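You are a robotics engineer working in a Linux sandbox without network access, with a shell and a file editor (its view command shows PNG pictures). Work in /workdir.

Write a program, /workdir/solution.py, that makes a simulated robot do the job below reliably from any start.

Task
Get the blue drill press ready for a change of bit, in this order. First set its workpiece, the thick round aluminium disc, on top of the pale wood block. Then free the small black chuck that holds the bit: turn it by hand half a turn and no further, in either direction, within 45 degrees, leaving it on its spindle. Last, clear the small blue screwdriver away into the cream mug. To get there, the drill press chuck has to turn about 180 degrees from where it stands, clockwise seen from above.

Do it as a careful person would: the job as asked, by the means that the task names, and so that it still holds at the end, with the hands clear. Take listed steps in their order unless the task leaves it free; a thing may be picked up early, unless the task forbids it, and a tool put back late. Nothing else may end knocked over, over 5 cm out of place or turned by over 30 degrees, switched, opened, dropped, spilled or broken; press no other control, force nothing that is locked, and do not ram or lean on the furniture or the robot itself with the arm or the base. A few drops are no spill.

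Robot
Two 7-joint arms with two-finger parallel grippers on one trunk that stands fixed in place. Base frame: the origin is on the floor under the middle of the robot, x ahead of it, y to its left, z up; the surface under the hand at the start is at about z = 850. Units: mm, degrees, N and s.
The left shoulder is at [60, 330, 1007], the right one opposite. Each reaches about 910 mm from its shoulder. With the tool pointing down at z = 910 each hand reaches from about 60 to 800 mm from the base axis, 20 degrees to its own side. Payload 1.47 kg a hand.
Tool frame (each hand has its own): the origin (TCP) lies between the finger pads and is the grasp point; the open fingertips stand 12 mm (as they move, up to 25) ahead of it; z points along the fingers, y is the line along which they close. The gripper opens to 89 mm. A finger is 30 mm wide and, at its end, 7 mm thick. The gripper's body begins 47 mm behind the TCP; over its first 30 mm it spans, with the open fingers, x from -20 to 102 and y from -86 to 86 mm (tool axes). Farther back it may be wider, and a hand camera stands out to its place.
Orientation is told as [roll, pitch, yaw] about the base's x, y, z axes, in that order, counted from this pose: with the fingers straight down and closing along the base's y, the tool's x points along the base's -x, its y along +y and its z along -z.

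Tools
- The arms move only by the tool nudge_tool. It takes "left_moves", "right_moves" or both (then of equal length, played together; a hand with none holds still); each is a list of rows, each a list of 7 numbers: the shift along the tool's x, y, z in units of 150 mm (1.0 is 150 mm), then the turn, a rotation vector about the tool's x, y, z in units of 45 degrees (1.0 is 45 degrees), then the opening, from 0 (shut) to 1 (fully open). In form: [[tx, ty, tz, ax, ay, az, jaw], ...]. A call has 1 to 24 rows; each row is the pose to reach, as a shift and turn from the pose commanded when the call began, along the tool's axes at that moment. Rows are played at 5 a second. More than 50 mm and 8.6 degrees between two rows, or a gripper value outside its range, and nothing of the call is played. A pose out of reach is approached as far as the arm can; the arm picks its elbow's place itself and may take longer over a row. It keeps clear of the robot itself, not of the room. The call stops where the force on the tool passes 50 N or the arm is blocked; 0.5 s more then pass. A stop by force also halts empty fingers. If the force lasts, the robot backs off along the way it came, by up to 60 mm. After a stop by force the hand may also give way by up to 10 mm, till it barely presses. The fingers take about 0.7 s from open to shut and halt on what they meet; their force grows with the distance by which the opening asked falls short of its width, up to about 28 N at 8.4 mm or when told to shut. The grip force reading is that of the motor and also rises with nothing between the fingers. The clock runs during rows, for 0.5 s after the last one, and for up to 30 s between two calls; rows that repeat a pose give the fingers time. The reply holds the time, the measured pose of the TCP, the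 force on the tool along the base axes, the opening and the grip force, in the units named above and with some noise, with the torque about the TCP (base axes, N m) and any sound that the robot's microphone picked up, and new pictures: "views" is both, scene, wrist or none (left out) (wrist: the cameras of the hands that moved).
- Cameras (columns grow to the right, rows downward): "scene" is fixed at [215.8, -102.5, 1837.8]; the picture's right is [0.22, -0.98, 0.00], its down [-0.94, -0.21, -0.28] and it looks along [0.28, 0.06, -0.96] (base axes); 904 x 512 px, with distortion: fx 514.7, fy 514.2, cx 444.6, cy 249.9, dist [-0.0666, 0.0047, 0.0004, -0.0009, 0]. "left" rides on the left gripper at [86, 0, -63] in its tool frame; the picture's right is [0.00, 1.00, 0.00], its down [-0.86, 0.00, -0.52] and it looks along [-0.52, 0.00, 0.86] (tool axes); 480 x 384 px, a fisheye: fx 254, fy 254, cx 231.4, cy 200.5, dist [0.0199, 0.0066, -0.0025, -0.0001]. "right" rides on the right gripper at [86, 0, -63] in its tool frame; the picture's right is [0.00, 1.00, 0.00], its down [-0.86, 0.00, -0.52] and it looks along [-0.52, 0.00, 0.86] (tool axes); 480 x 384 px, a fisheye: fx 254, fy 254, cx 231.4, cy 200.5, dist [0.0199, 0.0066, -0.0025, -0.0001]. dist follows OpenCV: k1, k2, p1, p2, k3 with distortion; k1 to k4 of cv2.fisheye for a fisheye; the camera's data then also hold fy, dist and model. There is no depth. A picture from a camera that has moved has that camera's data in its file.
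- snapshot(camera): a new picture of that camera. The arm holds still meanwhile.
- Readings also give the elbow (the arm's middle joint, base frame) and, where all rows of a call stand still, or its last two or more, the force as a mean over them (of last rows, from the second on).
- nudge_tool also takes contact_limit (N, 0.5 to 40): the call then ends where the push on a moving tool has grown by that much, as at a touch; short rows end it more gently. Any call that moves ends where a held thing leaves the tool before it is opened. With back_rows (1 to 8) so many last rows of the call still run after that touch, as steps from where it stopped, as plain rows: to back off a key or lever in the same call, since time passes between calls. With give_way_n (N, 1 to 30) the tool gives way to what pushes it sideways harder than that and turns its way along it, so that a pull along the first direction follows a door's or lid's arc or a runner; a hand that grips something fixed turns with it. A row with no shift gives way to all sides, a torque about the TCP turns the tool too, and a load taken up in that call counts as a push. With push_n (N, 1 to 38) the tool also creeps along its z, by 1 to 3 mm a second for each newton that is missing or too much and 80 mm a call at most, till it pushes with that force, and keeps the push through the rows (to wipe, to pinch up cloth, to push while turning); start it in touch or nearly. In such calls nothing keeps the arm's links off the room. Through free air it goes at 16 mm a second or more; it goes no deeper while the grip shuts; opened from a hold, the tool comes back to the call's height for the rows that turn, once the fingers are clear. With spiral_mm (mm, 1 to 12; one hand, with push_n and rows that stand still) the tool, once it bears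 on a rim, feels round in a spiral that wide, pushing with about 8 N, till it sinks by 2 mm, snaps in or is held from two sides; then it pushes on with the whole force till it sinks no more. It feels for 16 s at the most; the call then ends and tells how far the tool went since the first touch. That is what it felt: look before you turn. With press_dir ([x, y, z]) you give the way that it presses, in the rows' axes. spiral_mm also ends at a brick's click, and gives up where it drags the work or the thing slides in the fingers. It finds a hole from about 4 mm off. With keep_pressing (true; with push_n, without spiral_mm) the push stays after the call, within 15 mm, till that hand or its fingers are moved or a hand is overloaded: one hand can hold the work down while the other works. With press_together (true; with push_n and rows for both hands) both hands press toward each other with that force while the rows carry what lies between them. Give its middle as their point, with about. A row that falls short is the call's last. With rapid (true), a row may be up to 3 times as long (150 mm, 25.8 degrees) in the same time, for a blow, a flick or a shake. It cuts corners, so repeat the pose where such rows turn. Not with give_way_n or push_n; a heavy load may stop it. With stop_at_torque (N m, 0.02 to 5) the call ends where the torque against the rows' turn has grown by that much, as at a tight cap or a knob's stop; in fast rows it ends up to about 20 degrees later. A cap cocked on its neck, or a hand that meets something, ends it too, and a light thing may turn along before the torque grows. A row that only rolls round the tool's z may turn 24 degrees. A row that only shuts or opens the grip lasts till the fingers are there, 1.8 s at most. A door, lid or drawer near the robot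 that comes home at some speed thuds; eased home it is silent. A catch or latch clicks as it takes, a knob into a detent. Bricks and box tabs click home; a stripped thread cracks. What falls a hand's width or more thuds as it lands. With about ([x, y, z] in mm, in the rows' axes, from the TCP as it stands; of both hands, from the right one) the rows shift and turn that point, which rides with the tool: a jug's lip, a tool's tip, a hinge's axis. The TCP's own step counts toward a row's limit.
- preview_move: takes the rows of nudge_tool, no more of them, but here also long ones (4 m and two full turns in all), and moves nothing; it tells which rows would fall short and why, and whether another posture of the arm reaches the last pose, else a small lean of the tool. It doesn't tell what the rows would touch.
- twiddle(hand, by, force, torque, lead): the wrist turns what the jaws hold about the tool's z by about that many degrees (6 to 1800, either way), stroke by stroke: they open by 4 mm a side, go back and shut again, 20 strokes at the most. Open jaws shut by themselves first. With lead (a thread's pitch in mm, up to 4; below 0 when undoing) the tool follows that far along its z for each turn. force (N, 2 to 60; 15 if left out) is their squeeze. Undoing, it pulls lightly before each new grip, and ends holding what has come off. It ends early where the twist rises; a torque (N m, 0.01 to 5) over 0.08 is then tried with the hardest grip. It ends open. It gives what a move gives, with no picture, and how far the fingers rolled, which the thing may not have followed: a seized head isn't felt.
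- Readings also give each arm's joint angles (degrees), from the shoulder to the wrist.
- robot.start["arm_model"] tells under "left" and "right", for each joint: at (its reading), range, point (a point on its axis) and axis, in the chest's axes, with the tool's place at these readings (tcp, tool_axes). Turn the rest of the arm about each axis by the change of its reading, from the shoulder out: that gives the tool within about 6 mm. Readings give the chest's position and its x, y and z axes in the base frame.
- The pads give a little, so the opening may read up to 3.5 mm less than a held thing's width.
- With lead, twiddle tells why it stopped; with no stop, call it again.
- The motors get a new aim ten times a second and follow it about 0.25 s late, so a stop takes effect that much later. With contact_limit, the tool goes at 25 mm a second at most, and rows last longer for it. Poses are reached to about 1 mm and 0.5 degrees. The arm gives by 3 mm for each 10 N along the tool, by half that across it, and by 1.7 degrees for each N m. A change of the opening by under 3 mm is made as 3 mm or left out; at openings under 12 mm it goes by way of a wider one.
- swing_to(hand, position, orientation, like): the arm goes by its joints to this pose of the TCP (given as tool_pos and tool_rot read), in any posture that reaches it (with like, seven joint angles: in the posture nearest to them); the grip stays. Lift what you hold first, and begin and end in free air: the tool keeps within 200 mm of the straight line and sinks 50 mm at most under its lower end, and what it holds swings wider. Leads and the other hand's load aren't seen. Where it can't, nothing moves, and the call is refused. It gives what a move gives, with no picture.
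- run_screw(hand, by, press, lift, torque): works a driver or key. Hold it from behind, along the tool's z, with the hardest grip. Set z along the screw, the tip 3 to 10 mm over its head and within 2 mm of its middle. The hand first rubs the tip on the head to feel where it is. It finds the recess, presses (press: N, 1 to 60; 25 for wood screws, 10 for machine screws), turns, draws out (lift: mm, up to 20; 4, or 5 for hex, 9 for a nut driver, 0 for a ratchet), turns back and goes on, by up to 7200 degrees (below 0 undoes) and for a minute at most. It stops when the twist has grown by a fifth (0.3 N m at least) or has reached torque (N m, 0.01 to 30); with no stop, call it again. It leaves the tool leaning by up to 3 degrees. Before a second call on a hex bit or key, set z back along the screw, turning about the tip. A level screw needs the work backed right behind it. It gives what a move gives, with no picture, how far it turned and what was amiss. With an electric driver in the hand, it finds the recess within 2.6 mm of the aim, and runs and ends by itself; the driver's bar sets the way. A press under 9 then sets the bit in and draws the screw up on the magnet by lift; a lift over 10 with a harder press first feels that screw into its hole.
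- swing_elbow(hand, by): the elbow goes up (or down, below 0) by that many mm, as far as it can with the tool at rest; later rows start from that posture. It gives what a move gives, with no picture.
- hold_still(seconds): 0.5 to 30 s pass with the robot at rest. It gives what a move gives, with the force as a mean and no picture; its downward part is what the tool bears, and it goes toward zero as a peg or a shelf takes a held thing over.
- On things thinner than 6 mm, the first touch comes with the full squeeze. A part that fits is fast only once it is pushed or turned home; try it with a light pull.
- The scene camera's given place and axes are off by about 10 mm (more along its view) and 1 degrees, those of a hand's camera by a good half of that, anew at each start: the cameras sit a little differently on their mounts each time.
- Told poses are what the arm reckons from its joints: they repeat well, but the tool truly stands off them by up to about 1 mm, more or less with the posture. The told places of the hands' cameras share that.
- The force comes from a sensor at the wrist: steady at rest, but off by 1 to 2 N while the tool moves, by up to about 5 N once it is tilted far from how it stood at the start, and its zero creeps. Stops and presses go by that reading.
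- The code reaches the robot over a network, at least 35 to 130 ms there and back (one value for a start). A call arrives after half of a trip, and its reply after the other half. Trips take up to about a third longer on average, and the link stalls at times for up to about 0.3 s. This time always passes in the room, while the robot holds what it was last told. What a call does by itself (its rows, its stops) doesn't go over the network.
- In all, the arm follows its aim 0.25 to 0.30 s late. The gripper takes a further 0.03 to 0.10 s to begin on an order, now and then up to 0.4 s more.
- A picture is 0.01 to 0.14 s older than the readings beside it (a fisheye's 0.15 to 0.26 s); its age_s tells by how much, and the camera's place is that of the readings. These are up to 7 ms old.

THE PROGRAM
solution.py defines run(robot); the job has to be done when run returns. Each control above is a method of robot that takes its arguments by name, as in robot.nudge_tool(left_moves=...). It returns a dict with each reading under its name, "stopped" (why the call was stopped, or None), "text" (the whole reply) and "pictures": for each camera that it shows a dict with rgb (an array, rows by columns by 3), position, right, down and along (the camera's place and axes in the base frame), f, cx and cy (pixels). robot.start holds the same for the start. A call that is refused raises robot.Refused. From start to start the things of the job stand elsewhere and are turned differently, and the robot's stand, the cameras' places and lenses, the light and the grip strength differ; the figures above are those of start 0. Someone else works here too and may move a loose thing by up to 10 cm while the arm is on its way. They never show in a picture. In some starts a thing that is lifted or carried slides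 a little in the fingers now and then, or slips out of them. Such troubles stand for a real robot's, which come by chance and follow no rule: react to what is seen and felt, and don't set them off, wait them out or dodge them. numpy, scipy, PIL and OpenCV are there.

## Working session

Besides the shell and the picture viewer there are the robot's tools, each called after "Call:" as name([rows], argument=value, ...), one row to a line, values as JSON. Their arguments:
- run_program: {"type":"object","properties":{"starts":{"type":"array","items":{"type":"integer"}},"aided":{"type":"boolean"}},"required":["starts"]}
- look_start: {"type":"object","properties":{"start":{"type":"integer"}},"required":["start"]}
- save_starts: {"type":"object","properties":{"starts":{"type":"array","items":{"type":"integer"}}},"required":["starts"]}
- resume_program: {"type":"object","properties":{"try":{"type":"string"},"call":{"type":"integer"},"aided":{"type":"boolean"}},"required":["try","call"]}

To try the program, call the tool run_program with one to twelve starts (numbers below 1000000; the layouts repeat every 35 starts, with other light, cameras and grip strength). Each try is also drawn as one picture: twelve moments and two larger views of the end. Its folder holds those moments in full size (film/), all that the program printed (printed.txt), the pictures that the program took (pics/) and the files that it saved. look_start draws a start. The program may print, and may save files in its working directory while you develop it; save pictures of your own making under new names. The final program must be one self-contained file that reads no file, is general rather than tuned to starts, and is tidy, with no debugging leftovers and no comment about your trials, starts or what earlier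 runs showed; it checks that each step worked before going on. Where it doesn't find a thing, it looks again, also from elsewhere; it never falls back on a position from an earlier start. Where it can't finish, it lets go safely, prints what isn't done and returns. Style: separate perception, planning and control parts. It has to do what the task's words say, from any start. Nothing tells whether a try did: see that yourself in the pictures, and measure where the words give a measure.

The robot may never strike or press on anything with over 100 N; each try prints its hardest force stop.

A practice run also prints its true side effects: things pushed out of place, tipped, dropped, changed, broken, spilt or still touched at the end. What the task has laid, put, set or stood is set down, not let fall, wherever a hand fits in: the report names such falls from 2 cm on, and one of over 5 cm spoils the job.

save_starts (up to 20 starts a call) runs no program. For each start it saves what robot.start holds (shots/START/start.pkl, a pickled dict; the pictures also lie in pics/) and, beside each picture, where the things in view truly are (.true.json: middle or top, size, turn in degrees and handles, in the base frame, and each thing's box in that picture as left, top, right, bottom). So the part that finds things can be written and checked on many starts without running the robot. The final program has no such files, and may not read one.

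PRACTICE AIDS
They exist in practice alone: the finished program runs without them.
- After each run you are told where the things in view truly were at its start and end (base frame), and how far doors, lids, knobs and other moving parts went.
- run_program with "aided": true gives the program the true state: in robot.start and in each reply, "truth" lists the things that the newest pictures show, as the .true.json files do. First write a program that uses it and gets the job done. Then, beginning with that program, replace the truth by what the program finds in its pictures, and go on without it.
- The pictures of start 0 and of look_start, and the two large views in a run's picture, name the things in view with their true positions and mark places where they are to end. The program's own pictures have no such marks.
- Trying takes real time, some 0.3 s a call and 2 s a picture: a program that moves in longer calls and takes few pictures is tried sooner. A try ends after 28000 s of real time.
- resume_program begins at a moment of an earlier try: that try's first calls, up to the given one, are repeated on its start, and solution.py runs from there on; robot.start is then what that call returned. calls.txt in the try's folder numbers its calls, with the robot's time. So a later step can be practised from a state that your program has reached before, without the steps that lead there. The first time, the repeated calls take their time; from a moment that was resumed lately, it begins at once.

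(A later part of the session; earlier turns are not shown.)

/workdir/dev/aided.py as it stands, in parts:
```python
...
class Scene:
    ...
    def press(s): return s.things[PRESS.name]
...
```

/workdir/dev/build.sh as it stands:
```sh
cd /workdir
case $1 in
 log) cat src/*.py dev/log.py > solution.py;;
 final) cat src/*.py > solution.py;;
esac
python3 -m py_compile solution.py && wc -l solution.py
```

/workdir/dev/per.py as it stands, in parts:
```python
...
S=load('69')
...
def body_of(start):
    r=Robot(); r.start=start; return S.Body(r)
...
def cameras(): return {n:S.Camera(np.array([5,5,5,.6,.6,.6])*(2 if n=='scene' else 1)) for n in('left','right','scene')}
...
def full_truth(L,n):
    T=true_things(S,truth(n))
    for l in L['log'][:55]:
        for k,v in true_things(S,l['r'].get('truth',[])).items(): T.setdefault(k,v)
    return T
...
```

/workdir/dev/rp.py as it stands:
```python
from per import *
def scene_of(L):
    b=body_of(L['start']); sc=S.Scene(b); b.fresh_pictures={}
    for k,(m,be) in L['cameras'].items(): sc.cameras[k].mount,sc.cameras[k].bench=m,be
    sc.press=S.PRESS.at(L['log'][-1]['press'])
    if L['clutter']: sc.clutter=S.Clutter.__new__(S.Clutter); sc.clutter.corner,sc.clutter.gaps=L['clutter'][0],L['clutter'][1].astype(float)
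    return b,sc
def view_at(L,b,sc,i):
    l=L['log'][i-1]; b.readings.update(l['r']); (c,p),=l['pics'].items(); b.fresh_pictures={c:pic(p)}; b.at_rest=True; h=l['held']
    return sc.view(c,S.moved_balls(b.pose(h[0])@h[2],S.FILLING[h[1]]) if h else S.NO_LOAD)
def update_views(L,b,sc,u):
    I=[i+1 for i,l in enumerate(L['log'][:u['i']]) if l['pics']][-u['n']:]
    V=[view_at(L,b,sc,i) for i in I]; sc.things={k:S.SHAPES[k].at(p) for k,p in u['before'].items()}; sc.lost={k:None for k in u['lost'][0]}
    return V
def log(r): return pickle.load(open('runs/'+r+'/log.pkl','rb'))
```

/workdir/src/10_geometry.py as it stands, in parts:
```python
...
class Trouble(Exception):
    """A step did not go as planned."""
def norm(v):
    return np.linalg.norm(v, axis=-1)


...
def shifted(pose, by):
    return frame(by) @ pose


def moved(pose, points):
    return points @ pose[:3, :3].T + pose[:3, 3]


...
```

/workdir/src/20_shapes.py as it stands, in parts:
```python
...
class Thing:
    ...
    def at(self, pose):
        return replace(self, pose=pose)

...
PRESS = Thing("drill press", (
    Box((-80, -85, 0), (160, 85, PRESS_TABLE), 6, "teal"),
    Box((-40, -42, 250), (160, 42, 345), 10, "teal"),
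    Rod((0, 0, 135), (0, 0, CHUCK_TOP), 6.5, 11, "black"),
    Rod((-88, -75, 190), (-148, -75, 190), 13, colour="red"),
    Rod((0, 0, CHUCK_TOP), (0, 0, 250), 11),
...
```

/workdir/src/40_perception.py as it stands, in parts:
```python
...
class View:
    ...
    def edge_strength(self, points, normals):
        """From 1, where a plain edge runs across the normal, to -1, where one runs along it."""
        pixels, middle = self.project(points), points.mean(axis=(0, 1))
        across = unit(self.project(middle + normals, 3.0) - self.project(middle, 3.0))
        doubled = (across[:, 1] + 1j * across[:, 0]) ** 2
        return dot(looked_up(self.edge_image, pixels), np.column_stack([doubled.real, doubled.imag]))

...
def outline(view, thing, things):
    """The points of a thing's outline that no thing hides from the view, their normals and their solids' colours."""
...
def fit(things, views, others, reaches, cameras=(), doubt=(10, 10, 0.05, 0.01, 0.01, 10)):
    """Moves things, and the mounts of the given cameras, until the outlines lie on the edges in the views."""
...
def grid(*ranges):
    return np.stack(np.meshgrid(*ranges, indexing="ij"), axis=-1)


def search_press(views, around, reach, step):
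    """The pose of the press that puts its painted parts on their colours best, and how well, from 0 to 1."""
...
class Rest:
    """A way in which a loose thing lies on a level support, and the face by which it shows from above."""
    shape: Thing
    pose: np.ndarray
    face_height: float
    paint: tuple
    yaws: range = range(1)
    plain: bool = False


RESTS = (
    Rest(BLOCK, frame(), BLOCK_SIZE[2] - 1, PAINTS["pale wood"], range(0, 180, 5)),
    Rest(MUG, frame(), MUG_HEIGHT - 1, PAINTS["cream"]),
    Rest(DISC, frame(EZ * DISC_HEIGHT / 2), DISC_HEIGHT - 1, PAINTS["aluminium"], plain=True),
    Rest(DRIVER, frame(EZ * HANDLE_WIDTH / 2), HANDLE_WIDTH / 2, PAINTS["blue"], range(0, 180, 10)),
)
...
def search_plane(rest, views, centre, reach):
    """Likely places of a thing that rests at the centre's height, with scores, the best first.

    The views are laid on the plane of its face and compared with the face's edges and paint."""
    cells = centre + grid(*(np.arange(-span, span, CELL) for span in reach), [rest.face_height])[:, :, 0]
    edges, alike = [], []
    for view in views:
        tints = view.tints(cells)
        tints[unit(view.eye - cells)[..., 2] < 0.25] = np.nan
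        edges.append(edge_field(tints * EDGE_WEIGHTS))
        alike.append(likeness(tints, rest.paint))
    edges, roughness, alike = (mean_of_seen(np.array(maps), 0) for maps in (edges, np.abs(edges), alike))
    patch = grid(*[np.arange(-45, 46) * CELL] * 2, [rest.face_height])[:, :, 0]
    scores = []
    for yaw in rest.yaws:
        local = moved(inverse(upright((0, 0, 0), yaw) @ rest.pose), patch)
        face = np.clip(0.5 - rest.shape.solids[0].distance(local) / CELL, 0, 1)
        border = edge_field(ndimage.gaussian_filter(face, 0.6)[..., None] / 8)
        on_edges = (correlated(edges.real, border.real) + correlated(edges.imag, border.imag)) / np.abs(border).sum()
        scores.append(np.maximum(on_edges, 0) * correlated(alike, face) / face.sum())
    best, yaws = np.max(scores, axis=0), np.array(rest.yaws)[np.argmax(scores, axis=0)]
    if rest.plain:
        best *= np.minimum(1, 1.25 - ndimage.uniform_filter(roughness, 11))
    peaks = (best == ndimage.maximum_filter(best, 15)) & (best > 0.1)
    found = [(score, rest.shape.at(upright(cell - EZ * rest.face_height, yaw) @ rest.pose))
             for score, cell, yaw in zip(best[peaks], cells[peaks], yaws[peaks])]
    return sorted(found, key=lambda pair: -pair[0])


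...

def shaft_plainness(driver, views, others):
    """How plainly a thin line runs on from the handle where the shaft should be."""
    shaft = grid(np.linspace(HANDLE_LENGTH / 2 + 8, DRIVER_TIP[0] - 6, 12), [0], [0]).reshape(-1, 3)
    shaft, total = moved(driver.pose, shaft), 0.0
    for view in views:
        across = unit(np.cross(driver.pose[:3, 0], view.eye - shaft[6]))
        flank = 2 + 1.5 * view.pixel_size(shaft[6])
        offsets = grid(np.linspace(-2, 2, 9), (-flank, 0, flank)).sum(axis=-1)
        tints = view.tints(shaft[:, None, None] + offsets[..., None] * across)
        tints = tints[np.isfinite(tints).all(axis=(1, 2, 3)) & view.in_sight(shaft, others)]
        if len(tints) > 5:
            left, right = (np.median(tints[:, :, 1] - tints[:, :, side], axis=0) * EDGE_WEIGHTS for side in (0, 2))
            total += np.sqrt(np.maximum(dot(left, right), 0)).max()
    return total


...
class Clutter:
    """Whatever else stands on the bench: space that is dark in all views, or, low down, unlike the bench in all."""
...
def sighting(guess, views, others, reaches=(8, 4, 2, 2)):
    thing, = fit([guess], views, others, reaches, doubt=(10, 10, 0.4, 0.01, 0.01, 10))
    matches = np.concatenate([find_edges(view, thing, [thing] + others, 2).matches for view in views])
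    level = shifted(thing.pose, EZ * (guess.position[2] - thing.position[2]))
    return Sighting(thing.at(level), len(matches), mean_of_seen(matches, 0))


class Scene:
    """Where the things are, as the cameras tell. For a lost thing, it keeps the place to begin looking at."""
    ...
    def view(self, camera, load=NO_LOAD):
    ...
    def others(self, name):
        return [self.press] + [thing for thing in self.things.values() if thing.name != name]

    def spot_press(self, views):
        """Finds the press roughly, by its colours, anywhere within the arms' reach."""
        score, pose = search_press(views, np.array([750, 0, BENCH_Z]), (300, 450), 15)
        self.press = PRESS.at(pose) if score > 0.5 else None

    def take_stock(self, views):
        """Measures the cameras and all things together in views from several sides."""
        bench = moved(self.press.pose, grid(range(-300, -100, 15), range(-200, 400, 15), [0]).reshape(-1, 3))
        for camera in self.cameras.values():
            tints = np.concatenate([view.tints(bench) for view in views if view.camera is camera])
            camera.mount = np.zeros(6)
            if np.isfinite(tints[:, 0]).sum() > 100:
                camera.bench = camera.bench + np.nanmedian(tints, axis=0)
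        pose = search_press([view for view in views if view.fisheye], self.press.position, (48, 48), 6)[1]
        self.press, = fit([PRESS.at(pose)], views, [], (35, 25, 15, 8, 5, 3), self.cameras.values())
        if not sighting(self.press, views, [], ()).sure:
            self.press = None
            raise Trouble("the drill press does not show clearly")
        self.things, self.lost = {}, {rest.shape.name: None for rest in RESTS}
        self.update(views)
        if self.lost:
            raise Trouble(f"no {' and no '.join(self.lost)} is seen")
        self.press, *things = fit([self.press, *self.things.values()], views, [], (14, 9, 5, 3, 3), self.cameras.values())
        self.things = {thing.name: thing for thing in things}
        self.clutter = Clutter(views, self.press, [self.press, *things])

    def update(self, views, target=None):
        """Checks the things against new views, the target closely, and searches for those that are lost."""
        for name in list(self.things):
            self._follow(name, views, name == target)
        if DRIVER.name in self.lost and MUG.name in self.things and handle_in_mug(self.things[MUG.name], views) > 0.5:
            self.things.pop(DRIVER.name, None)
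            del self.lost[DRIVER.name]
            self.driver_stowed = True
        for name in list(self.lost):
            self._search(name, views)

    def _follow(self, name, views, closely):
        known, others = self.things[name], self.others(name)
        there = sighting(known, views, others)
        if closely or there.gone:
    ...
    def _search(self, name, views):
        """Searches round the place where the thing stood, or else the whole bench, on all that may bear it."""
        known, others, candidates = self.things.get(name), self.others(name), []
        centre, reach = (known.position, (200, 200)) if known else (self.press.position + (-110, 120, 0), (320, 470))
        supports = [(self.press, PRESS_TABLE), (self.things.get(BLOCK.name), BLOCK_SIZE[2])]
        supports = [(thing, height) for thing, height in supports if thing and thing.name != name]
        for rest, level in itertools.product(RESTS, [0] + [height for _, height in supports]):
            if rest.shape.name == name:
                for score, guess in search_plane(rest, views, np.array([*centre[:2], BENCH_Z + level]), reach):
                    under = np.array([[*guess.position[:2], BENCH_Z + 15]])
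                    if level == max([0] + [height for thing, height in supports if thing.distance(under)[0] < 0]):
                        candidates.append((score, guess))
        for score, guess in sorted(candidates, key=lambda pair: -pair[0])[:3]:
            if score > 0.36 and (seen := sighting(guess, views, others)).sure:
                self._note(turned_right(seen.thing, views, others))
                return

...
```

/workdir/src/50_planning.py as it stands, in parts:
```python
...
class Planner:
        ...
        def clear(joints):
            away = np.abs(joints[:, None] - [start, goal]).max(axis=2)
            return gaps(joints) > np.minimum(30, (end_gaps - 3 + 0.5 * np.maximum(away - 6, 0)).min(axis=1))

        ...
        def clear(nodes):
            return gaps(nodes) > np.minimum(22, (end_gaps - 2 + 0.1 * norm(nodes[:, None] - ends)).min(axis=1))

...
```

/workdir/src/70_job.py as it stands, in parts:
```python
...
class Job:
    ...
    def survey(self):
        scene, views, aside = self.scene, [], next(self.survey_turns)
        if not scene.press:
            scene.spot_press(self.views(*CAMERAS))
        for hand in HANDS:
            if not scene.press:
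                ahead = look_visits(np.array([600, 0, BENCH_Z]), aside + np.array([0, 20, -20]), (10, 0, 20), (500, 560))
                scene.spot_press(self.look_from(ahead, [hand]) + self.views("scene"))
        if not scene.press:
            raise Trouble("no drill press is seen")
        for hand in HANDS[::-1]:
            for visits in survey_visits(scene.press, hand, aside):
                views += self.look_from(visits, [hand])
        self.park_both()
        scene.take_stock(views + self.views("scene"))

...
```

View /workdir/out/a.png

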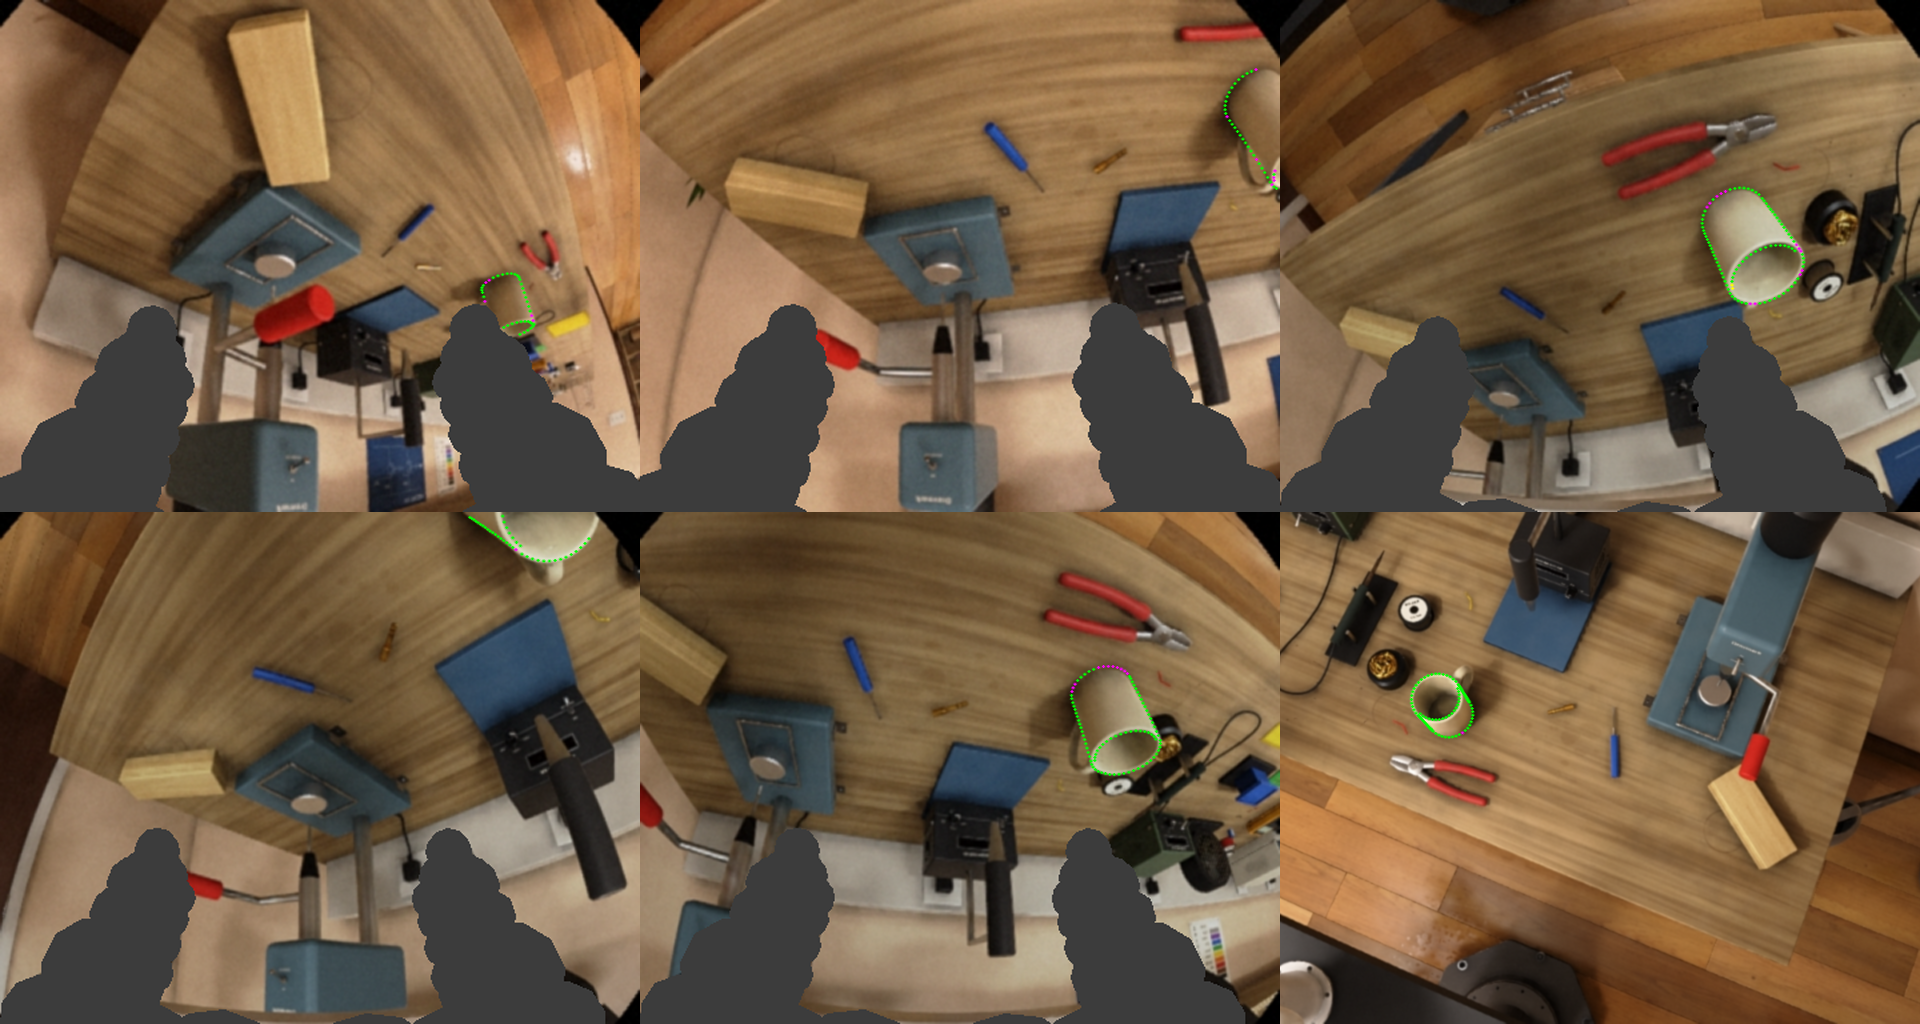

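```bash
cd /workdir && export OMP_NUM_THREADS=1 && cat > dev/t10.py <<'E'
from rp import *
import copy
sp0=S.search_plane; top={}
def sp(rest,*a):
    r=sp0(rest,*a); top.setdefault(rest.shape.name,[]).extend(float(s) for s,t in r[:3]); return r
S.search_plane=sp
for r in sys.argv[1:]:
    L=log(r); b,sc=scene_of(L); u=L['up'][0]; final={k:c.mount.copy() for k,c in sc.cameras.items()}; true=L['up'][[('take_stock' in x['stack']) for x in L['up']].index(False)]['before']
    V=update_views(L,b,sc,u); top.clear(); sc.press=sc.press.at(S.shifted(sc.press.pose,(15,-12,0))); pre={}
    up0=sc.update
    def up(*a): pre.update({k:(c.mount-final[k]) for k,c in sc.cameras.items()}); up0(*a)
    sc.update=up
    try: sc.take_stock(V)
    except S.Trouble as e: print(e)
    print(r,{k:np.round(sorted(v)[::-1][:3],2).tolist() for k,v in top.items()},[np.round([np.linalg.norm(m[:3]),np.linalg.norm(m[3:])],1).tolist() for m in pre.values()],flush=True)
E
R=($(ls runs | grep -E "^01[34]")); python3 dev/t10.py ${R[@]:0:8} > out/a.txt & python3 dev/t10.py ${R[@]:8} > out/b.txt; wait; cat out/a.txt out/b.txt
```

```text
013_start32 {'block': [0.63, 0.23, 0.21], 'mug': [0.43, 0.1], 'disc': [0.68, 0.37, 0.15], 'screwdriver': [0.69, 0.17, 0.16]} [[4.4, 0.4], [2.5, 0.3], [1.2, 0.1]]
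013_start33 {'block': [0.63, 0.25, 0.22], 'mug': [0.48], 'disc': [0.73, 0.4, 0.12], 'screwdriver': [0.6, 0.17, 0.14]} [[2.9, 0.3], [2.2, 0.2], [3.9, 0.1]]
013_start34 {'block': [0.67, 0.22, 0.22], 'mug': [0.52, 0.16, 0.14], 'disc': [0.68, 0.36, 0.1], 'screwdriver': [0.61, 0.24, 0.19]} [[1.6, 0.2], [3.8, 0.4], [6.9, 0.2]]
014_start35 {'block': [0.58, 0.22, 0.22], 'mug': [0.53, 0.11, 0.1], 'disc': [0.7, 0.33, 0.19], 'screwdriver': [0.7, 0.16, 0.15]} [[2.8, 0.3], [3.3, 0.4], [3.0, 0.3]]
no mug is seen
014_start36 {'block': [0.4, 0.18, 0.18], 'mug': [0.29, 0.14, 0.11], 'disc': [0.5, 0.24], 'screwdriver': [0.48, 0.15, 0.14]} [[4.9, 0.5], [3.0, 0.3], [26.0, 2.6]]
014_start37 {'block': [0.51, 0.24, 0.21], 'mug': [0.44, 0.14, 0.13], 'disc': [0.72, 0.4, 0.12], 'screwdriver': [0.43, 0.14, 0.13]} [[2.5, 0.3], [1.9, 0.3], [1.6, 0.1]]
014_start38 {'block': [0.6, 0.22, 0.21], 'mug': [0.43, 0.11], 'disc': [0.75, 0.41], 'screwdriver': [0.48, 0.13, 0.12]} [[2.9, 0.4], [2.8, 0.4], [4.2, 0.4]]
014_start39 {'block': [0.59, 0.24, 0.24], 'mug': [0.45, 0.11], 'disc': [0.6, 0.34, 0.13], 'screwdriver': [0.62, 0.17, 0.14]} [[3.3, 0.4], [1.9, 0.3], [2.1, 0.1]]
014_start40 {'block': [0.56, 0.22, 0.21], 'mug': [0.48, 0.13, 0.13], 'disc': [0.7, 0.37, 0.13], 'screwdriver': [0.62, 0.16, 0.16]} [[1.9, 0.2], [1.3, 0.1], [1.2, 0.2]]
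014_start41 {'block': [0.63, 0.2, 0.2], 'mug': [0.46, 0.1], 'disc': [0.64, 0.34], 'screwdriver': [0.62, 0.19, 0.18]} [[3.3, 0.4], [3.1, 0.4], [4.8, 0.4]]
014_start42 {'block': [0.68, 0.21, 0.2], 'mug': [0.43], 'disc': [0.73, 0.4, 0.15], 'screwdriver': [0.61, 0.18, 0.17]} [[2.3, 0.4], [1.0, 0.2], [1.8, 0.2]]
014_start43 {'block': [0.6, 0.25, 0.23], 'mug': [0.46], 'disc': [0.69, 0.37, 0.13], 'screwdriver': [0.61, 0.17, 0.15]} [[3.3, 0.5], [2.7, 0.4], [1.8, 0.2]]
014_start44 {'block': [0.66, 0.21, 0.19], 'mug': [0.48, 0.13, 0.11], 'disc': [0.7, 0.42, 0.14], 'screwdriver': [0.57, 0.17, 0.17]} [[2.0, 0.3], [2.1, 0.3], [2.4, 0.1]]
014_start45 {'block': [0.57, 0.23, 0.22], 'mug': [0.58, 0.11], 'disc': [0.75, 0.39, 0.17], 'screwdriver': [0.56, 0.15, 0.13]} [[1.8, 0.2], [2.3, 0.3], [3.4, 0.4]]
014_start46 {'block': [0.68, 0.22, 0.22], 'mug': [0.47], 'disc': [0.71, 0.4, 0.16], 'screwdriver': [0.66, 0.16, 0.16]} [[2.8, 0.3], [4.0, 0.4], [2.1, 0.1]]
```

```bash
cd /workdir && export OMP_NUM_THREADS=1 && python3 - <<'E'
p='src/40_perception.py'; s=open(p).read()
s=s.replace('''def shaft_plainness(''','''def align(view, things):
    """Shifts a camera's mount roughly to where the outlines of things at known places show best."""
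    shifts = grid(*[np.arange(-60, 61, 2.0)] * 2, [0])[:, :, 0]
    outlines = [outline(view, thing, things) for thing in things]
    evidence = sum(np.nansum(view.edge_strength(points + shifts[:, :, None], normals), axis=-1) for points, normals, _ in outlines)
    view.camera.mount[:3] -= shifts.reshape(-1, 3)[evidence.argmax()] @ view.told[:3, :3]


def shaft_plainness(''')
a=s.index('    def take_stock('); b=s.index('    def update(')
s=s[:a]+'''    def take_stock(self, hand_views, overview):
        """Measures the cameras and all things together, in the hands' views from several sides and the scene camera's."""
        views, cameras = [*hand_views, overview], self.cameras.values()
        bench = moved(self.press.pose, grid(range(-300, -100, 15), range(-200, 400, 15), [0]).reshape(-1, 3))
        for camera in cameras:
            tints = np.concatenate([view.tints(bench) for view in views if view.camera is camera])
            camera.mount = np.zeros(6)
            if np.isfinite(tints[:, 0]).sum() > 100:
                camera.bench = camera.bench + np.nanmedian(tints, axis=0)
        pose = search_press(hand_views, self.press.position, (48, 48), 6)[1]
        self.press, = fit([PRESS.at(pose)], hand_views, [], (35, 25, 15, 8, 5, 3), cameras)
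        if not sighting(self.press, hand_views, [], ()).sure:
            self.press = None
            raise Trouble("the drill press does not show clearly")
        self.things, self.lost = {}, {rest.shape.name: None for rest in RESTS}
        self.search(hand_views)
        align(overview, self.others(None))
        self.search(views)
        if self.lost:
            raise Trouble(f"no {' and no '.join(self.lost)} is seen")
        self.press, *things = fit(self.others(None), views, [], (12, 8, 5, 3, 3), cameras)
        self.things = {thing.name: thing for thing in things}
        self.clutter = Clutter(views, self.press, [self.press, *things])

'''+s[b:]
s=s.replace('''            self.driver_stowed = True
        for name in list(self.lost):
            self._search(name, views)
''','''            self.driver_stowed = True
        self.search(views)

    def search(self, views):
        for name in list(self.lost):
            self._search(name, views)
''')
s=s.replace('''    paint: tuple
    yaws''','''    paint: tuple
    least_score: float
    yaws''')
s=s.replace('PAINTS["pale wood"], range','PAINTS["pale wood"], 0.36, range').replace('PAINTS["cream"]),\n    Rest','PAINTS["cream"], 0.28),\n    Rest').replace('PAINTS["aluminium"], plain','PAINTS["aluminium"], 0.36, plain').replace('PAINTS["blue"], range','PAINTS["blue"], 0.28, range')
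s=s.replace("& (best > 0.1)","& (best > rest.least_score)")
s=s.replace('''        for score, guess in sorted(candidates, key=lambda pair: -pair[0])[:3]:
            if score > 0.36 and (seen :=''','''        for _, guess in sorted(candidates, key=lambda pair: -pair[0])[:3]:
            if (seen :=''')
open(p,'w').write(s)
p='src/70_job.py'; s=open(p).read()
s=s.replace('scene.take_stock(views + self.views("scene"))','scene.take_stock(views, *self.views("scene"))')
open(p,'w').write(s)
E
cat > dev/t11.py <<'E'
from rp import *
sp0=S.search_plane; top={}
def sp(rest,*a):
    r=sp0(rest,*a); top.setdefault(rest.shape.name,[]).extend(float(s) for s,t in r[:1]); return r
S.search_plane=sp
for r in sys.argv[1:]:
    L=log(r); n=int(r.split('start')[1]); b=body_of(L['start']); sc=S.Scene(b); sc.spot_press([sc.view(c) for c in S.CAMERAS])
    I=[i+1 for i,l in enumerate(L['log']) if l['pics'] and 'survey' in l['stack']][:7]
    V=[view_at(L,b,sc,i) for i in I]; top.clear()
    try: sc.take_stock(V[:6],V[6])
    except S.Trouble as e: print(r,e); continue
    T=full_truth(L,n%35)
    print(r,[round(max(v),2) for v in top.values()],[round(float(np.linalg.norm(t.position-T[t.name].position)),1) for t in sc.others(None) if t.name in T],'scene',[round(float(S.sighting(t,V[6:],sc.others(t.name),()).match),2) for t in sc.things.values()],flush=True)
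E
R=($(ls runs | grep -E "^(008|01[0-4])" | grep -v 011_start8)); python3 dev/t11.py ${R[@]:0:24} > out/a.txt & python3 dev/t11.py ${R[@]:24} > out/b.txt; wait; cat out/a.txt out/b.txt | cut -c10- | tr -d ','
```

```text
0 [0.58 0.45 0.72 0.71] [0.8 1.2 0.8 2.9 1.1] scene [0.93 0.98 0.81 1.0]
1 [0.48 0.42 0.71 0.63] [0.6 0.4 1.0 1.8 1.2] scene [0.83 0.84 0.89 1.0]
2 [0.55 0.43 0.74 0.45] [0.2 0.5 1.0 1.4 0.6] scene [0.87 0.95 0.84 0.96]
3 [0.6 0.46 0.71 0.5] [0.3 1.2 2.8 1.2 0.6] scene [0.83 0.99 0.84 0.97]
4 [0.58 0.42 0.66 0.54] [1.9 0.9 1.8 0.7 1.7] scene [0.87 0.98 0.82 1.0]
5 [0.54 0.43 0.7 0.66] [0.8 2.3 0.7 1.1 0.4] scene [0.78 0.97 0.8 1.0]
6 [0.6 0.46 0.7 0.6] [0.5 1.0 0.6 0.6 0.8] scene [0.9 0.99 0.89 0.98]
7 [0.61 0.38 0.64 0.62] [0.3 0.4 2.0 1.3 0.8] scene [0.99 0.97 0.81 0.0]
8 [0.56 0.36 0.74 0.56] [1.4 1.5 0.4 2.2 1.5] scene [0.89 0.98 0.79 0.0]
10 [0.55 0.49 0.7 0.57] [0.7 0.3 1.1 1.1 1.4] scene [0.95 0.98 0.9 0.97]
11 [0.64 0.4 0.73 0.65] [1.3 0.3 0.9 0.8 1.5] scene [0.92 0.99 0.79 1.0]
12 [0.67 0.46 0.61 0.61] [0.8 0.5 1.1 0.5 0.7] scene [0.85 0.91 0.7 0.98]
13 [0.57 0.42 0.69 0.54] [0.9 0.4 0.8 0.8 0.9] scene [0.77 0.97 0.76 0.95]
14 [0.63 0.48 0.74 0.63] [0.7 0.3 1.0 1.0 0.7] scene [0.97 0.98 0.85 0.95]
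15 [0.56 0.62 0.75 0.47] [0.8 1.4 1.7 0.6 0.4] scene [0.89 0.98 0.77 0.93]
16 [0.59 0.42 0.66 0.71] [1.0 1.2 1.3 1.0 0.7] scene [0.94 0.75 0.77 0.97]
17 [0.43 0.46 0.67 0.53] [1.0 0.8 3.8 0.4 1.2] scene [0.76 0.83 0.85 0.95]
18 [0.59 0.54 0.7 0.59] [1.8 3.3 0.7 3.1 1.3] scene [0.87 0.97 0.8 0.98]
19 [0.53 0.4 0.69 0.59] [1.1 0.9 1.8 0.7 0.7] scene [0.79 0.72 0.81 0.99]
9 [0.66 0.51 0.73 0.57] [1.3 2.3 1.6 2.5 1.6] scene [0.9 0.98 0.78 0.94]
20 [0.51 0.51 0.71 0.64] [0.2 0.5 1.4 1.0 1.1] scene [0.96 0.98 0.84 0.98]
21 [0.64 0.56 0.73 0.67] [1.3 3.4 2.5 1.7 1.3] scene [0.95 0.98 0.83 1.0]
22 [0.67 0.46 0.73 0.58] [0.8 0.7 1.3 1.6 1.0] scene [0.79 0.95 0.93 0.98]
23 [0.58 0.52 0.78 0.67] [1.3 1.2 1.9 2.4 0.4] scene [0.73 0.98 0.79 1.0]
24 [0.59 0.43 0.73 0.61] [1.1 1.5 1.8 0.3 2.1] scene [0.95 0.76 0.8 0.95]
25 [0.61 0.47 0.6 0.66] [1.5 2.4 0.8 2.9 1.1] scene [0.84 0.98 0.83 1.0]
26 [0.57 0.5 0.74 0.72] [0.3 0.8 2.9 1.3 0.6] scene [0.94 0.89 0.81 0.99]
27 [0.65 0.47 0.68 0.64] [1.1 0.8 2.0 2.3 0.9] scene [0.9 0.95 0.82 0.96]
28 [0.58 0.55 0.73 0.62] [0.9 2.0 0.3 2.1 0.7] scene [0.91 0.97 0.89 0.99]
29 [0.64 0.47 0.68 0.61] [1.1 0.9 0.3 1.3 0.8] scene [0.88 0.99 0.85 0.99]
30 [0.53 0.48 0.59 0.62] [1.0 0.9 1.6 1.7 1.4] scene [0.85 0.95 0.85 0.97]
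31 [0.52 0.57 0.74 0.64] [0.7 1.0 1.8 1.7 0.6] scene [0.78 0.99 0.89 1.0]
32 [0.61 0.39 0.68 0.69] [0.7 0.5 1.1 1.3 0.4] scene [0.95 0.97 0.76 0.98]
33 [0.6 0.42 0.72 0.61] [1.2 0.5 2.6 0.4 0.7] scene [0.91 0.97 0.71 0.98]
34 [0.65 0.52 0.68 0.61] [1.6 0.7 1.4 1.6 0.6] scene [0.8 0.96 0.87 1.0]
35 [0.56 0.5 0.69 0.69] [0.3 0.3 0.6 1.3 0.9] scene [0.93 0.89 0.83 1.0]
36 [0.49 0.4 0.67 0.66] [1.9 2.0 1.3 3.6 1.7] scene [0.84 0.98 0.8 0.99]
37 [0.48 0.41 0.72 0.41] [0.1 0.1 0.4 1.0 0.3] scene [0.84 0.99 0.81 0.96]
38 [0.59 0.41 0.74 0.48] [0.4 0.8 2.2 1.9 1.0] scene [0.95 0.99 0.75 0.96]
39 [0.57 0.41 0.57 0.61] [2.1 0.6 2.1 0.9 1.9] scene [0.85 0.92 0.84 0.99]
40 [0.56 0.44 0.69 0.64] [0.5 2.2 1.3 1.2 0.8] scene [0.94 0.96 0.8 0.98]
41 [0.61 0.43 0.64 0.62] [1.0 1.2 2.4 1.9 2.2] scene [0.75 0.97 0.81 0.98]
42 [0.64 0.39 0.72 0.62] [0.8 1.5 1.7 2.0 0.5] scene [0.79 0.95 0.8 0.98]
43 [0.58 0.41 0.69 0.6] [1.1 1.1 0.2 2.2 1.5] scene [0.75 0.91 0.76 0.97]
44 [0.64 0.46 0.68 0.57] [2.0 0.9 0.6 1.0 0.5] scene [0.93 0.97 0.8 0.95]
45 [0.54 0.54 0.75 0.56] [0.3 0.2 1.5 1.5 1.1] scene [0.95 0.96 0.79 0.99]
46 [0.66 0.46 0.71 0.56] [0.3 0.9 1.8 1.8 0.6] scene [0.91 0.99 0.87 1.0]
```

```bash
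cd /workdir && bash dev/build.sh log
```

```text
1896 solution.py
```

Call:
run_program(starts=[1,8,9,10,13,25,27,21])

```text
start 1: the program ran to its end; ended at 261 s after 164 calls; force stops 0; side effects: none; picture: runs/015_start1/film.png
truly, at the start (base frame, mm): aluminium paperweight middle [790.0, -130.0, 897.0], turned 90.0 degrees; wood block middle [627.0, -260.0, 871.0], turned 53.0 degrees; drill press chuck middle [790.0, -130.0, 1002.0], turned to 0.0 degrees (shut 0.0, open 360.0); trimmer screwdriver middle [662.0, -9.0, 856.0], turned 23.0 degrees; mug middle [617.0, 261.0, 897.0], turned -12.0 degrees; drill press power switch middle [739.0, -130.0, 1142.0], turned to -24.0 degrees (shut -24.0, open 24.0); pliers middle [507.0, 232.0, 858.0], turned 95.0 degrees; drill press feed handle middle [752.0, -159.0, 1060.0], slid to -0.0 (shut 0.0, open 52.0)
truly, at the end (base frame, mm): aluminium paperweight middle [630.0, -262.0, 905.0], turned 70.0 degrees; wood block middle [627.0, -260.0, 871.0], turned 53.0 degrees; drill press chuck middle [790.0, -130.0, 1002.0], turned to 180.0 degrees (shut 0.0, open 360.0); trimmer screwdriver middle [600.0, 261.0, 907.0], turned 147.0 degrees; mug middle [617.0, 261.0, 897.0], turned -12.0 degrees
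truly, parts that move: drill press chuck turns from 0 (shut) to 360 (open) degrees: 0 at the start, -0.1 to 180 on the way, 180 at the end; drill press power switch turns from -24 (shut) to 24 (open) degrees: -24 at the start, -24 to -24 on the way, -24 at the end; drill press feed handle slides from 0 (shut) to 52 (open) mm: -0 at the start, -0 to -0 on the way, -0 at the end; hot air stand heat knob turns from 65 (shut) to 205 (open) degrees: 65 at the start, 65 to 65 on the way, 65 at the end; hot air stand power switch turns from -24 (shut) to 24 (open) degrees: -24 at the start, -24 to -24 on the way, -24 at the end; soldering station heat knob turns from 65 (shut) to 205 (open) degrees: 65 at the start, 65 to 65 on the way, 65 at the end
Done.
calls 164 cpu 35 turned 180

start 8: the program ran to its end; ended at 243 s after 160 calls; force stops 0; side effects: none; picture: runs/015_start8/film.png
truly, at the start (base frame, mm): aluminium paperweight middle [740.0, -80.0, 897.0], turned 90.0 degrees; wood block middle [589.0, -291.0, 871.0], turned -19.0 degrees; drill press chuck middle [740.0, -80.0, 1002.0], turned to 0.0 degrees (shut 0.0, open 360.0); trimmer screwdriver middle [428.0, -73.0, 856.0], turned -63.0 degrees; mug middle [603.0, 252.0, 897.0], turned 90.0 degrees; drill press power switch middle [688.0, -80.0, 1142.0], turned to -24.0 degrees (shut -24.0, open 24.0); pliers middle [457.0, 282.0, 858.0], turned 95.0 degrees; drill press feed handle middle [702.0, -109.0, 1060.0], slid to -0.0 (shut 0.0, open 52.0); jack adapter middle [629.0, 145.0, 854.0], turned 127.0 degrees; wire offcut middle [501.0, 381.0, 852.0], turned -105.0 degrees
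truly, at the end (base frame, mm): aluminium paperweight middle [591.0, -292.0, 905.0], turned 66.0 degrees; wood block middle [589.0, -291.0, 871.0], turned -19.0 degrees; drill press chuck middle [740.0, -80.0, 1002.0], turned to 180.4 degrees (shut 0.0, open 360.0); trimmer screwdriver middle [608.0, 235.0, 907.0], turned -105.0 degrees; mug middle [603.0, 252.0, 897.0], turned 90.0 degrees; duster middle [451.0, 753.0, 851.0], its own corners [[520.0, 678.0, 851.0], [514.0, 826.0, 852.0], [386.0, 825.0, 851.0], [393.0, 677.0, 851.0]], 100% lying open
truly, parts that move: drill press chuck turns from 0 (shut) to 360 (open) degrees: 0 at the start, 0 to 180.6 on the way, 180.4 at the end; drill press power switch turns from -24 (shut) to 24 (open) degrees: -24 at the start, -24 to -24 on the way, -24 at the end; drill press feed handle slides from 0 (shut) to 52 (open) mm: -0 at the start, -0 to -0 on the way, -0 at the end; hot air stand heat knob turns from 65 (shut) to 205 (open) degrees: 65 at the start, 65 to 65 on the way, 65 at the end; hot air stand power switch turns from -24 (shut) to 24 (open) degrees: -24 at the start, -24 to -24 on the way, -24 at the end; top pedestal drawer slides from 0 (shut) to 455 (open) mm: 0 at the start, 0 to 0 on the way, 0 at the end
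Done.
calls 160 cpu 26 turned 180

start 9: the program ran to its end; ended at 261 s after 164 calls; force stops 0; side effects: none; picture: runs/015_start9/film.png
truly, at the start (base frame, mm): aluminium paperweight middle [640.0, -80.0, 897.0], turned 90.0 degrees; wood block middle [341.0, -187.0, 871.0], turned -144.0 degrees; drill press chuck middle [640.0, -80.0, 1002.0], turned to 0.0 degrees (shut 0.0, open 360.0); trimmer screwdriver middle [298.0, 46.0, 856.0], turned -107.0 degrees; mug middle [479.0, 308.0, 897.0], turned 15.0 degrees; drill press power switch middle [588.0, -80.0, 1142.0], turned to -24.0 degrees (shut -24.0, open 24.0); drill press feed handle middle [602.0, -110.0, 1060.0], slid to -0.0 (shut 0.0, open 52.0); pliers middle [358.0, 282.0, 858.0], turned 95.0 degrees; jack adapter middle [529.0, 145.0, 854.0], turned 127.0 degrees
truly, at the end (base frame, mm): aluminium paperweight middle [343.0, -187.0, 905.0], turned 40.0 degrees; wood block middle [341.0, -187.0, 871.0], turned -144.0 degrees; drill press chuck middle [640.0, -80.0, 1002.0], turned to 189.4 degrees (shut 0.0, open 360.0); trimmer screwdriver middle [467.0, 301.0, 907.0], turned -139.0 degrees; mug middle [479.0, 308.0, 897.0], turned 15.0 degrees; duster middle [352.0, 753.0, 851.0], its own corners [[420.0, 678.0, 851.0], [414.0, 826.0, 852.0], [287.0, 825.0, 851.0], [293.0, 677.0, 851.0]], 100% lying open; soldering iron cord middle [489.0, 599.0, 858.0]; soldering iron middle [574.0, 530.0, 895.0], turned 0.0 degrees; wire offcut middle [401.0, 380.0, 852.0], turned -105.0 degrees; brass tip cleaner middle [480.0, 440.0, 870.0], turned 90.0 degrees
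truly, parts that move: drill press chuck turns from 0 (shut) to 360 (open) degrees: 0 at the start, 0 to 189.8 on the way, 189.4 at the end; drill press power switch turns from -24 (shut) to 24 (open) degrees: -24 at the start, -24 to -24 on the way, -24 at the end; drill press feed handle slides from 0 (shut) to 52 (open) mm: -0 at the start, -0 to -0 on the way, -0 at the end; hot air stand heat knob turns from 65 (shut) to 205 (open) degrees: 65 at the start, 65 to 65 on the way, 65 at the end; hot air stand power switch turns from -24 (shut) to 24 (open) degrees: -24 at the start, -24 to -24 on the way, -24 at the end; top pedestal drawer slides from 0 (shut) to 455 (open) mm: 0 at the start, 0 to 0 on the way, 0 at the end; soldering station heat knob turns from 65 (shut) to 205 (open) degrees: 65 at the start, 65 to 65 on the way, 65 at the end
Done.
calls 164 cpu 28 turned 180

start 10: the program ran to its end; ended at 238 s after 163 calls; force stops 0; side effects: none; picture: runs/015_start10/film.png
truly, at the start (base frame, mm): aluminium paperweight middle [690.0, -30.0, 897.0], turned 90.0 degrees; wood block middle [565.0, -206.0, 871.0], turned 128.0 degrees; drill press chuck middle [690.0, -30.0, 1002.0], turned to 0.0 degrees (shut 0.0, open 360.0); trimmer screwdriver middle [503.0, 29.0, 856.0], turned 55.0 degrees; mug middle [560.0, 312.0, 897.0], turned 168.0 degrees; drill press power switch middle [638.0, -30.0, 1142.0], turned to -24.0 degrees (shut -24.0, open 24.0); drill press feed handle middle [652.0, -59.0, 1060.0], slid to -0.0 (shut 0.0, open 52.0); pliers middle [407.0, 332.0, 858.0], turned 95.0 degrees; jack adapter middle [579.0, 195.0, 854.0], turned 127.0 degrees
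truly, at the end (base frame, mm): aluminium paperweight middle [565.0, -205.0, 905.0], turned 87.0 degrees; wood block middle [565.0, -206.0, 871.0], turned 128.0 degrees; drill press chuck middle [690.0, -30.0, 1002.0], turned to 175.5 degrees (shut 0.0, open 360.0); trimmer screwdriver middle [581.0, 310.0, 907.0], turned 139.0 degrees; mug middle [560.0, 312.0, 897.0], turned 168.0 degrees; duster middle [401.0, 803.0, 851.0], its own corners [[470.0, 728.0, 851.0], [464.0, 876.0, 852.0], [336.0, 875.0, 851.0], [342.0, 727.0, 851.0]], 100% lying open
truly, parts that move: drill press chuck turns from 0 (shut) to 360 (open) degrees: 0 at the start, -4.7 to 175.5 on the way, 175.5 at the end; drill press power switch turns from -24 (shut) to 24 (open) degrees: -24 at the start, -24 to -24 on the way, -24 at the end; drill press feed handle slides from 0 (shut) to 52 (open) mm: -0 at the start, -0 to -0 on the way, -0 at the end; hot air stand heat knob turns from 65 (shut) to 205 (open) degrees: 65 at the start, 65 to 65 on the way, 65 at the end; hot air stand power switch turns from -24 (shut) to 24 (open) degrees: -24 at the start, -24 to -24 on the way, -24 at the end
Done.
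calls 163 cpu 26 turned 180

start 13: the program ran to its end; ended at 117 s after 84 calls; force stops 0; side effects: none; picture: runs/015_start13/film.png
truly, at the start (base frame, mm): aluminium paperweight middle [740.0, -80.0, 897.0], turned 90.0 degrees; wood block middle [451.0, -34.0, 871.0], turned 18.0 degrees; drill press chuck middle [740.0, -80.0, 1002.0], turned to 0.0 degrees (shut 0.0, open 360.0); trimmer screwdriver middle [622.0, 29.0, 856.0], turned -85.0 degrees; mug middle [605.0, 269.0, 897.0], turned 45.0 degrees; drill press power switch middle [688.0, -80.0, 1142.0], turned to -24.0 degrees (shut -24.0, open 24.0); pliers middle [458.0, 282.0, 858.0], turned 95.0 degrees; drill press feed handle middle [702.0, -110.0, 1060.0], slid to -0.0 (shut 0.0, open 52.0); jack adapter middle [629.0, 145.0, 854.0], turned 127.0 degrees
truly, at the end (base frame, mm): aluminium paperweight middle [679.0, -36.0, 900.0], turned 84.0 degrees; wood block middle [451.0, -34.0, 871.0], turned 18.0 degrees; drill press chuck middle [740.0, -80.0, 1002.0], turned to 0.0 degrees (shut 0.0, open 360.0); trimmer screwdriver middle [622.0, 29.0, 856.0], turned -85.0 degrees; mug middle [605.0, 269.0, 897.0], turned 45.0 degrees; duster middle [452.0, 753.0, 851.0], its own corners [[520.0, 678.0, 851.0], [514.0, 826.0, 852.0], [387.0, 825.0, 851.0], [393.0, 677.0, 851.0]], 100% lying open
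truly, parts that move: drill press chuck turns from 0 (shut) to 360 (open) degrees: 0 at the start, 0 to 0 on the way, 0 at the end; drill press power switch turns from -24 (shut) to 24 (open) degrees: -24 at the start, -24 to -24 on the way, -24 at the end; drill press feed handle slides from 0 (shut) to 52 (open) mm: -0 at the start, -0 to -0 on the way, -0 at the end; hot air stand heat knob turns from 65 (shut) to 205 (open) degrees: 65 at the start, 65 to 65 on the way, 65 at the end; hot air stand power switch turns from -24 (shut) to 24 (open) degrees: -24 at the start, -24 to -24 on the way, -24 at the end
move_disc: the disc slipped out
  found 74 disc [681. -35. 897.]
move_disc: no way to reach it
move_disc: no way to reach it
move_disc: no way to reach it
move_disc: no way to reach it
move_disc: no way to reach it
move_disc: no way to reach it
move_disc: no way to reach it
move_disc: no way to reach it
move_disc: no way to reach it
Not done: set the disc on the block; turn the chuck half a turn; put the screwdriver into the mug; check that all still holds
calls 84 cpu 19 turned 0

start 25: the program ran to its end; ended at 284 s after 193 calls; force stops 0; side effects: none; picture: runs/015_start25/film.png
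truly, at the start (base frame, mm): aluminium paperweight middle [840.0, -80.0, 897.0], turned 90.0 degrees; wood block middle [552.0, -270.0, 871.0], turned -77.0 degrees; drill press chuck middle [840.0, -80.0, 1002.0], turned to 0.0 degrees (shut 0.0, open 360.0); trimmer screwdriver middle [657.0, -154.0, 856.0], turned -46.0 degrees; mug middle [654.0, 280.0, 897.0], turned -72.0 degrees
truly, at the end (base frame, mm): aluminium paperweight middle [553.0, -273.0, 905.0], turned 26.0 degrees; wood block middle [552.0, -270.0, 871.0], turned -77.0 degrees; drill press chuck middle [840.0, -80.0, 1002.0], turned to 166.2 degrees (shut 0.0, open 360.0); trimmer screwdriver middle [649.0, 296.0, 906.0], turned 81.0 degrees; mug middle [654.0, 281.0, 897.0], turned -71.0 degrees
truly, parts that move: drill press chuck turns from 0 (shut) to 360 (open) degrees: 0 at the start, -14.8 to 166.2 on the way, 166.2 at the end; drill press power switch turns from -24 (shut) to 24 (open) degrees: -24 at the start, -24 to -24 on the way, -24 at the end; drill press feed handle slides from 0 (shut) to 52 (open) mm: -0 at the start, -0 to -0 on the way, -0 at the end; hot air stand heat knob turns from 65 (shut) to 205 (open) degrees: 65 at the start, 65 to 65 on the way, 65 at the end; hot air stand power switch turns from -24 (shut) to 24 (open) degrees: -24 at the start, -24 to -24 on the way, -24 at the end
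  moved 60 disc [-20.   5.   0.]
move_disc: the disc has moved
  moved 67 disc [21. -5.  0.]
move_disc: the disc has moved
  moved 76 disc [-19.   4.   0.]
move_disc: the disc has moved
  moved 83 disc [19. -4.  0.]
move_disc: the disc has moved
Done.
calls 193 cpu 42 turned 180

start 27: the program ran to its end; ended at 248 s after 163 calls; force stops 0; side effects: none; picture: runs/015_start27/film.png
truly, at the start (base frame, mm): aluminium paperweight middle [790.0, -130.0, 897.0], turned 90.0 degrees; wood block middle [645.0, -236.0, 871.0], turned -45.0 degrees; drill press chuck middle [790.0, -130.0, 1002.0], turned to 0.0 degrees (shut 0.0, open 360.0); trimmer screwdriver middle [497.0, -58.0, 856.0], turned 164.0 degrees; mug middle [607.0, 194.0, 897.0], turned 91.0 degrees; pliers middle [508.0, 232.0, 858.0], turned 95.0 degrees; drill press power switch middle [738.0, -130.0, 1142.0], turned to -24.0 degrees (shut -24.0, open 24.0); drill press feed handle middle [752.0, -160.0, 1060.0], slid to -0.0 (shut 0.0, open 52.0)
truly, at the end (base frame, mm): aluminium paperweight middle [647.0, -235.0, 905.0], turned 90.0 degrees; wood block middle [645.0, -236.0, 871.0], turned -45.0 degrees; drill press chuck middle [790.0, -130.0, 1002.0], turned to 180.3 degrees (shut 0.0, open 360.0); trimmer screwdriver middle [608.0, 173.0, 906.0], turned 174.0 degrees; mug middle [607.0, 194.0, 897.0], turned 91.0 degrees
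truly, parts that move: drill press chuck turns from 0 (shut) to 360 (open) degrees: 0 at the start, 0 to 180.3 on the way, 180.3 at the end; drill press power switch turns from -24 (shut) to 24 (open) degrees: -24 at the start, -24 to -24 on the way, -24 at the end; drill press feed handle slides from 0 (shut) to 52 (open) mm: -0 at the start, -0 to -0 on the way, -0 at the end; hot air stand heat knob turns from 65 (shut) to 205 (open) degrees: 65 at the start, 65 to 65 on the way, 65 at the end; hot air stand power switch turns from -24 (shut) to 24 (open) degrees: -24 at the start, -24 to -24 on the way, -24 at the end
Done.
calls 163 cpu 26 turned 180

start 21: the program ran to its end; ended at 250 s after 166 calls; force stops 0; side effects: none; picture: runs/015_start21/film.png
truly, at the start (base frame, mm): aluminium paperweight middle [640.0, -130.0, 897.0], turned 90.0 degrees; wood block middle [329.0, -275.0, 871.0], turned 102.0 degrees; drill press chuck middle [640.0, -130.0, 1002.0], turned to 0.0 degrees (shut 0.0, open 360.0); trimmer screwdriver middle [507.0, 24.0, 856.0], turned 14.0 degrees; mug middle [649.0, 37.0, 897.0], turned 24.0 degrees; drill press power switch middle [589.0, -130.0, 1142.0], turned to -24.0 degrees (shut -24.0, open 24.0); drill press feed handle middle [602.0, -159.0, 1060.0], slid to -0.0 (shut 0.0, open 52.0); pliers middle [357.0, 232.0, 858.0], turned 95.0 degrees; jack adapter middle [529.0, 95.0, 854.0], turned 127.0 degrees
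truly, at the end (base frame, mm): aluminium paperweight middle [330.0, -270.0, 905.0], turned 29.0 degrees; wood block middle [329.0, -275.0, 871.0], turned 102.0 degrees; drill press chuck middle [640.0, -130.0, 1002.0], turned to 185.4 degrees (shut 0.0, open 360.0); trimmer screwdriver middle [634.0, 28.0, 906.0], turned -178.0 degrees; mug middle [649.0, 37.0, 897.0], turned 24.0 degrees; soldering iron cord middle [489.0, 549.0, 858.0]; board holder middle [500.0, 710.0, 877.0], turned -90.0 degrees
truly, parts that move: drill press chuck turns from 0 (shut) to 360 (open) degrees: 0 at the start, 0 to 185.6 on the way, 185.4 at the end; drill press power switch turns from -24 (shut) to 24 (open) degrees: -24 at the start, -24 to -24 on the way, -24 at the end; drill press feed handle slides from 0 (shut) to 52 (open) mm: -0 at the start, -0 to -0 on the way, -0 at the end; hot air stand heat knob turns from 65 (shut) to 205 (open) degrees: 65 at the start, 65 to 65 on the way, 65 at the end; hot air stand power switch turns from -24 (shut) to 24 (open) degrees: -24 at the start, -24 to -24 on the way, -24 at the end; soldering station heat knob turns from 65 (shut) to 205 (open) degrees: 65 at the start, 65 to 65 on the way, 65 at the end
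Done.
calls 166 cpu 27 turned 180
```

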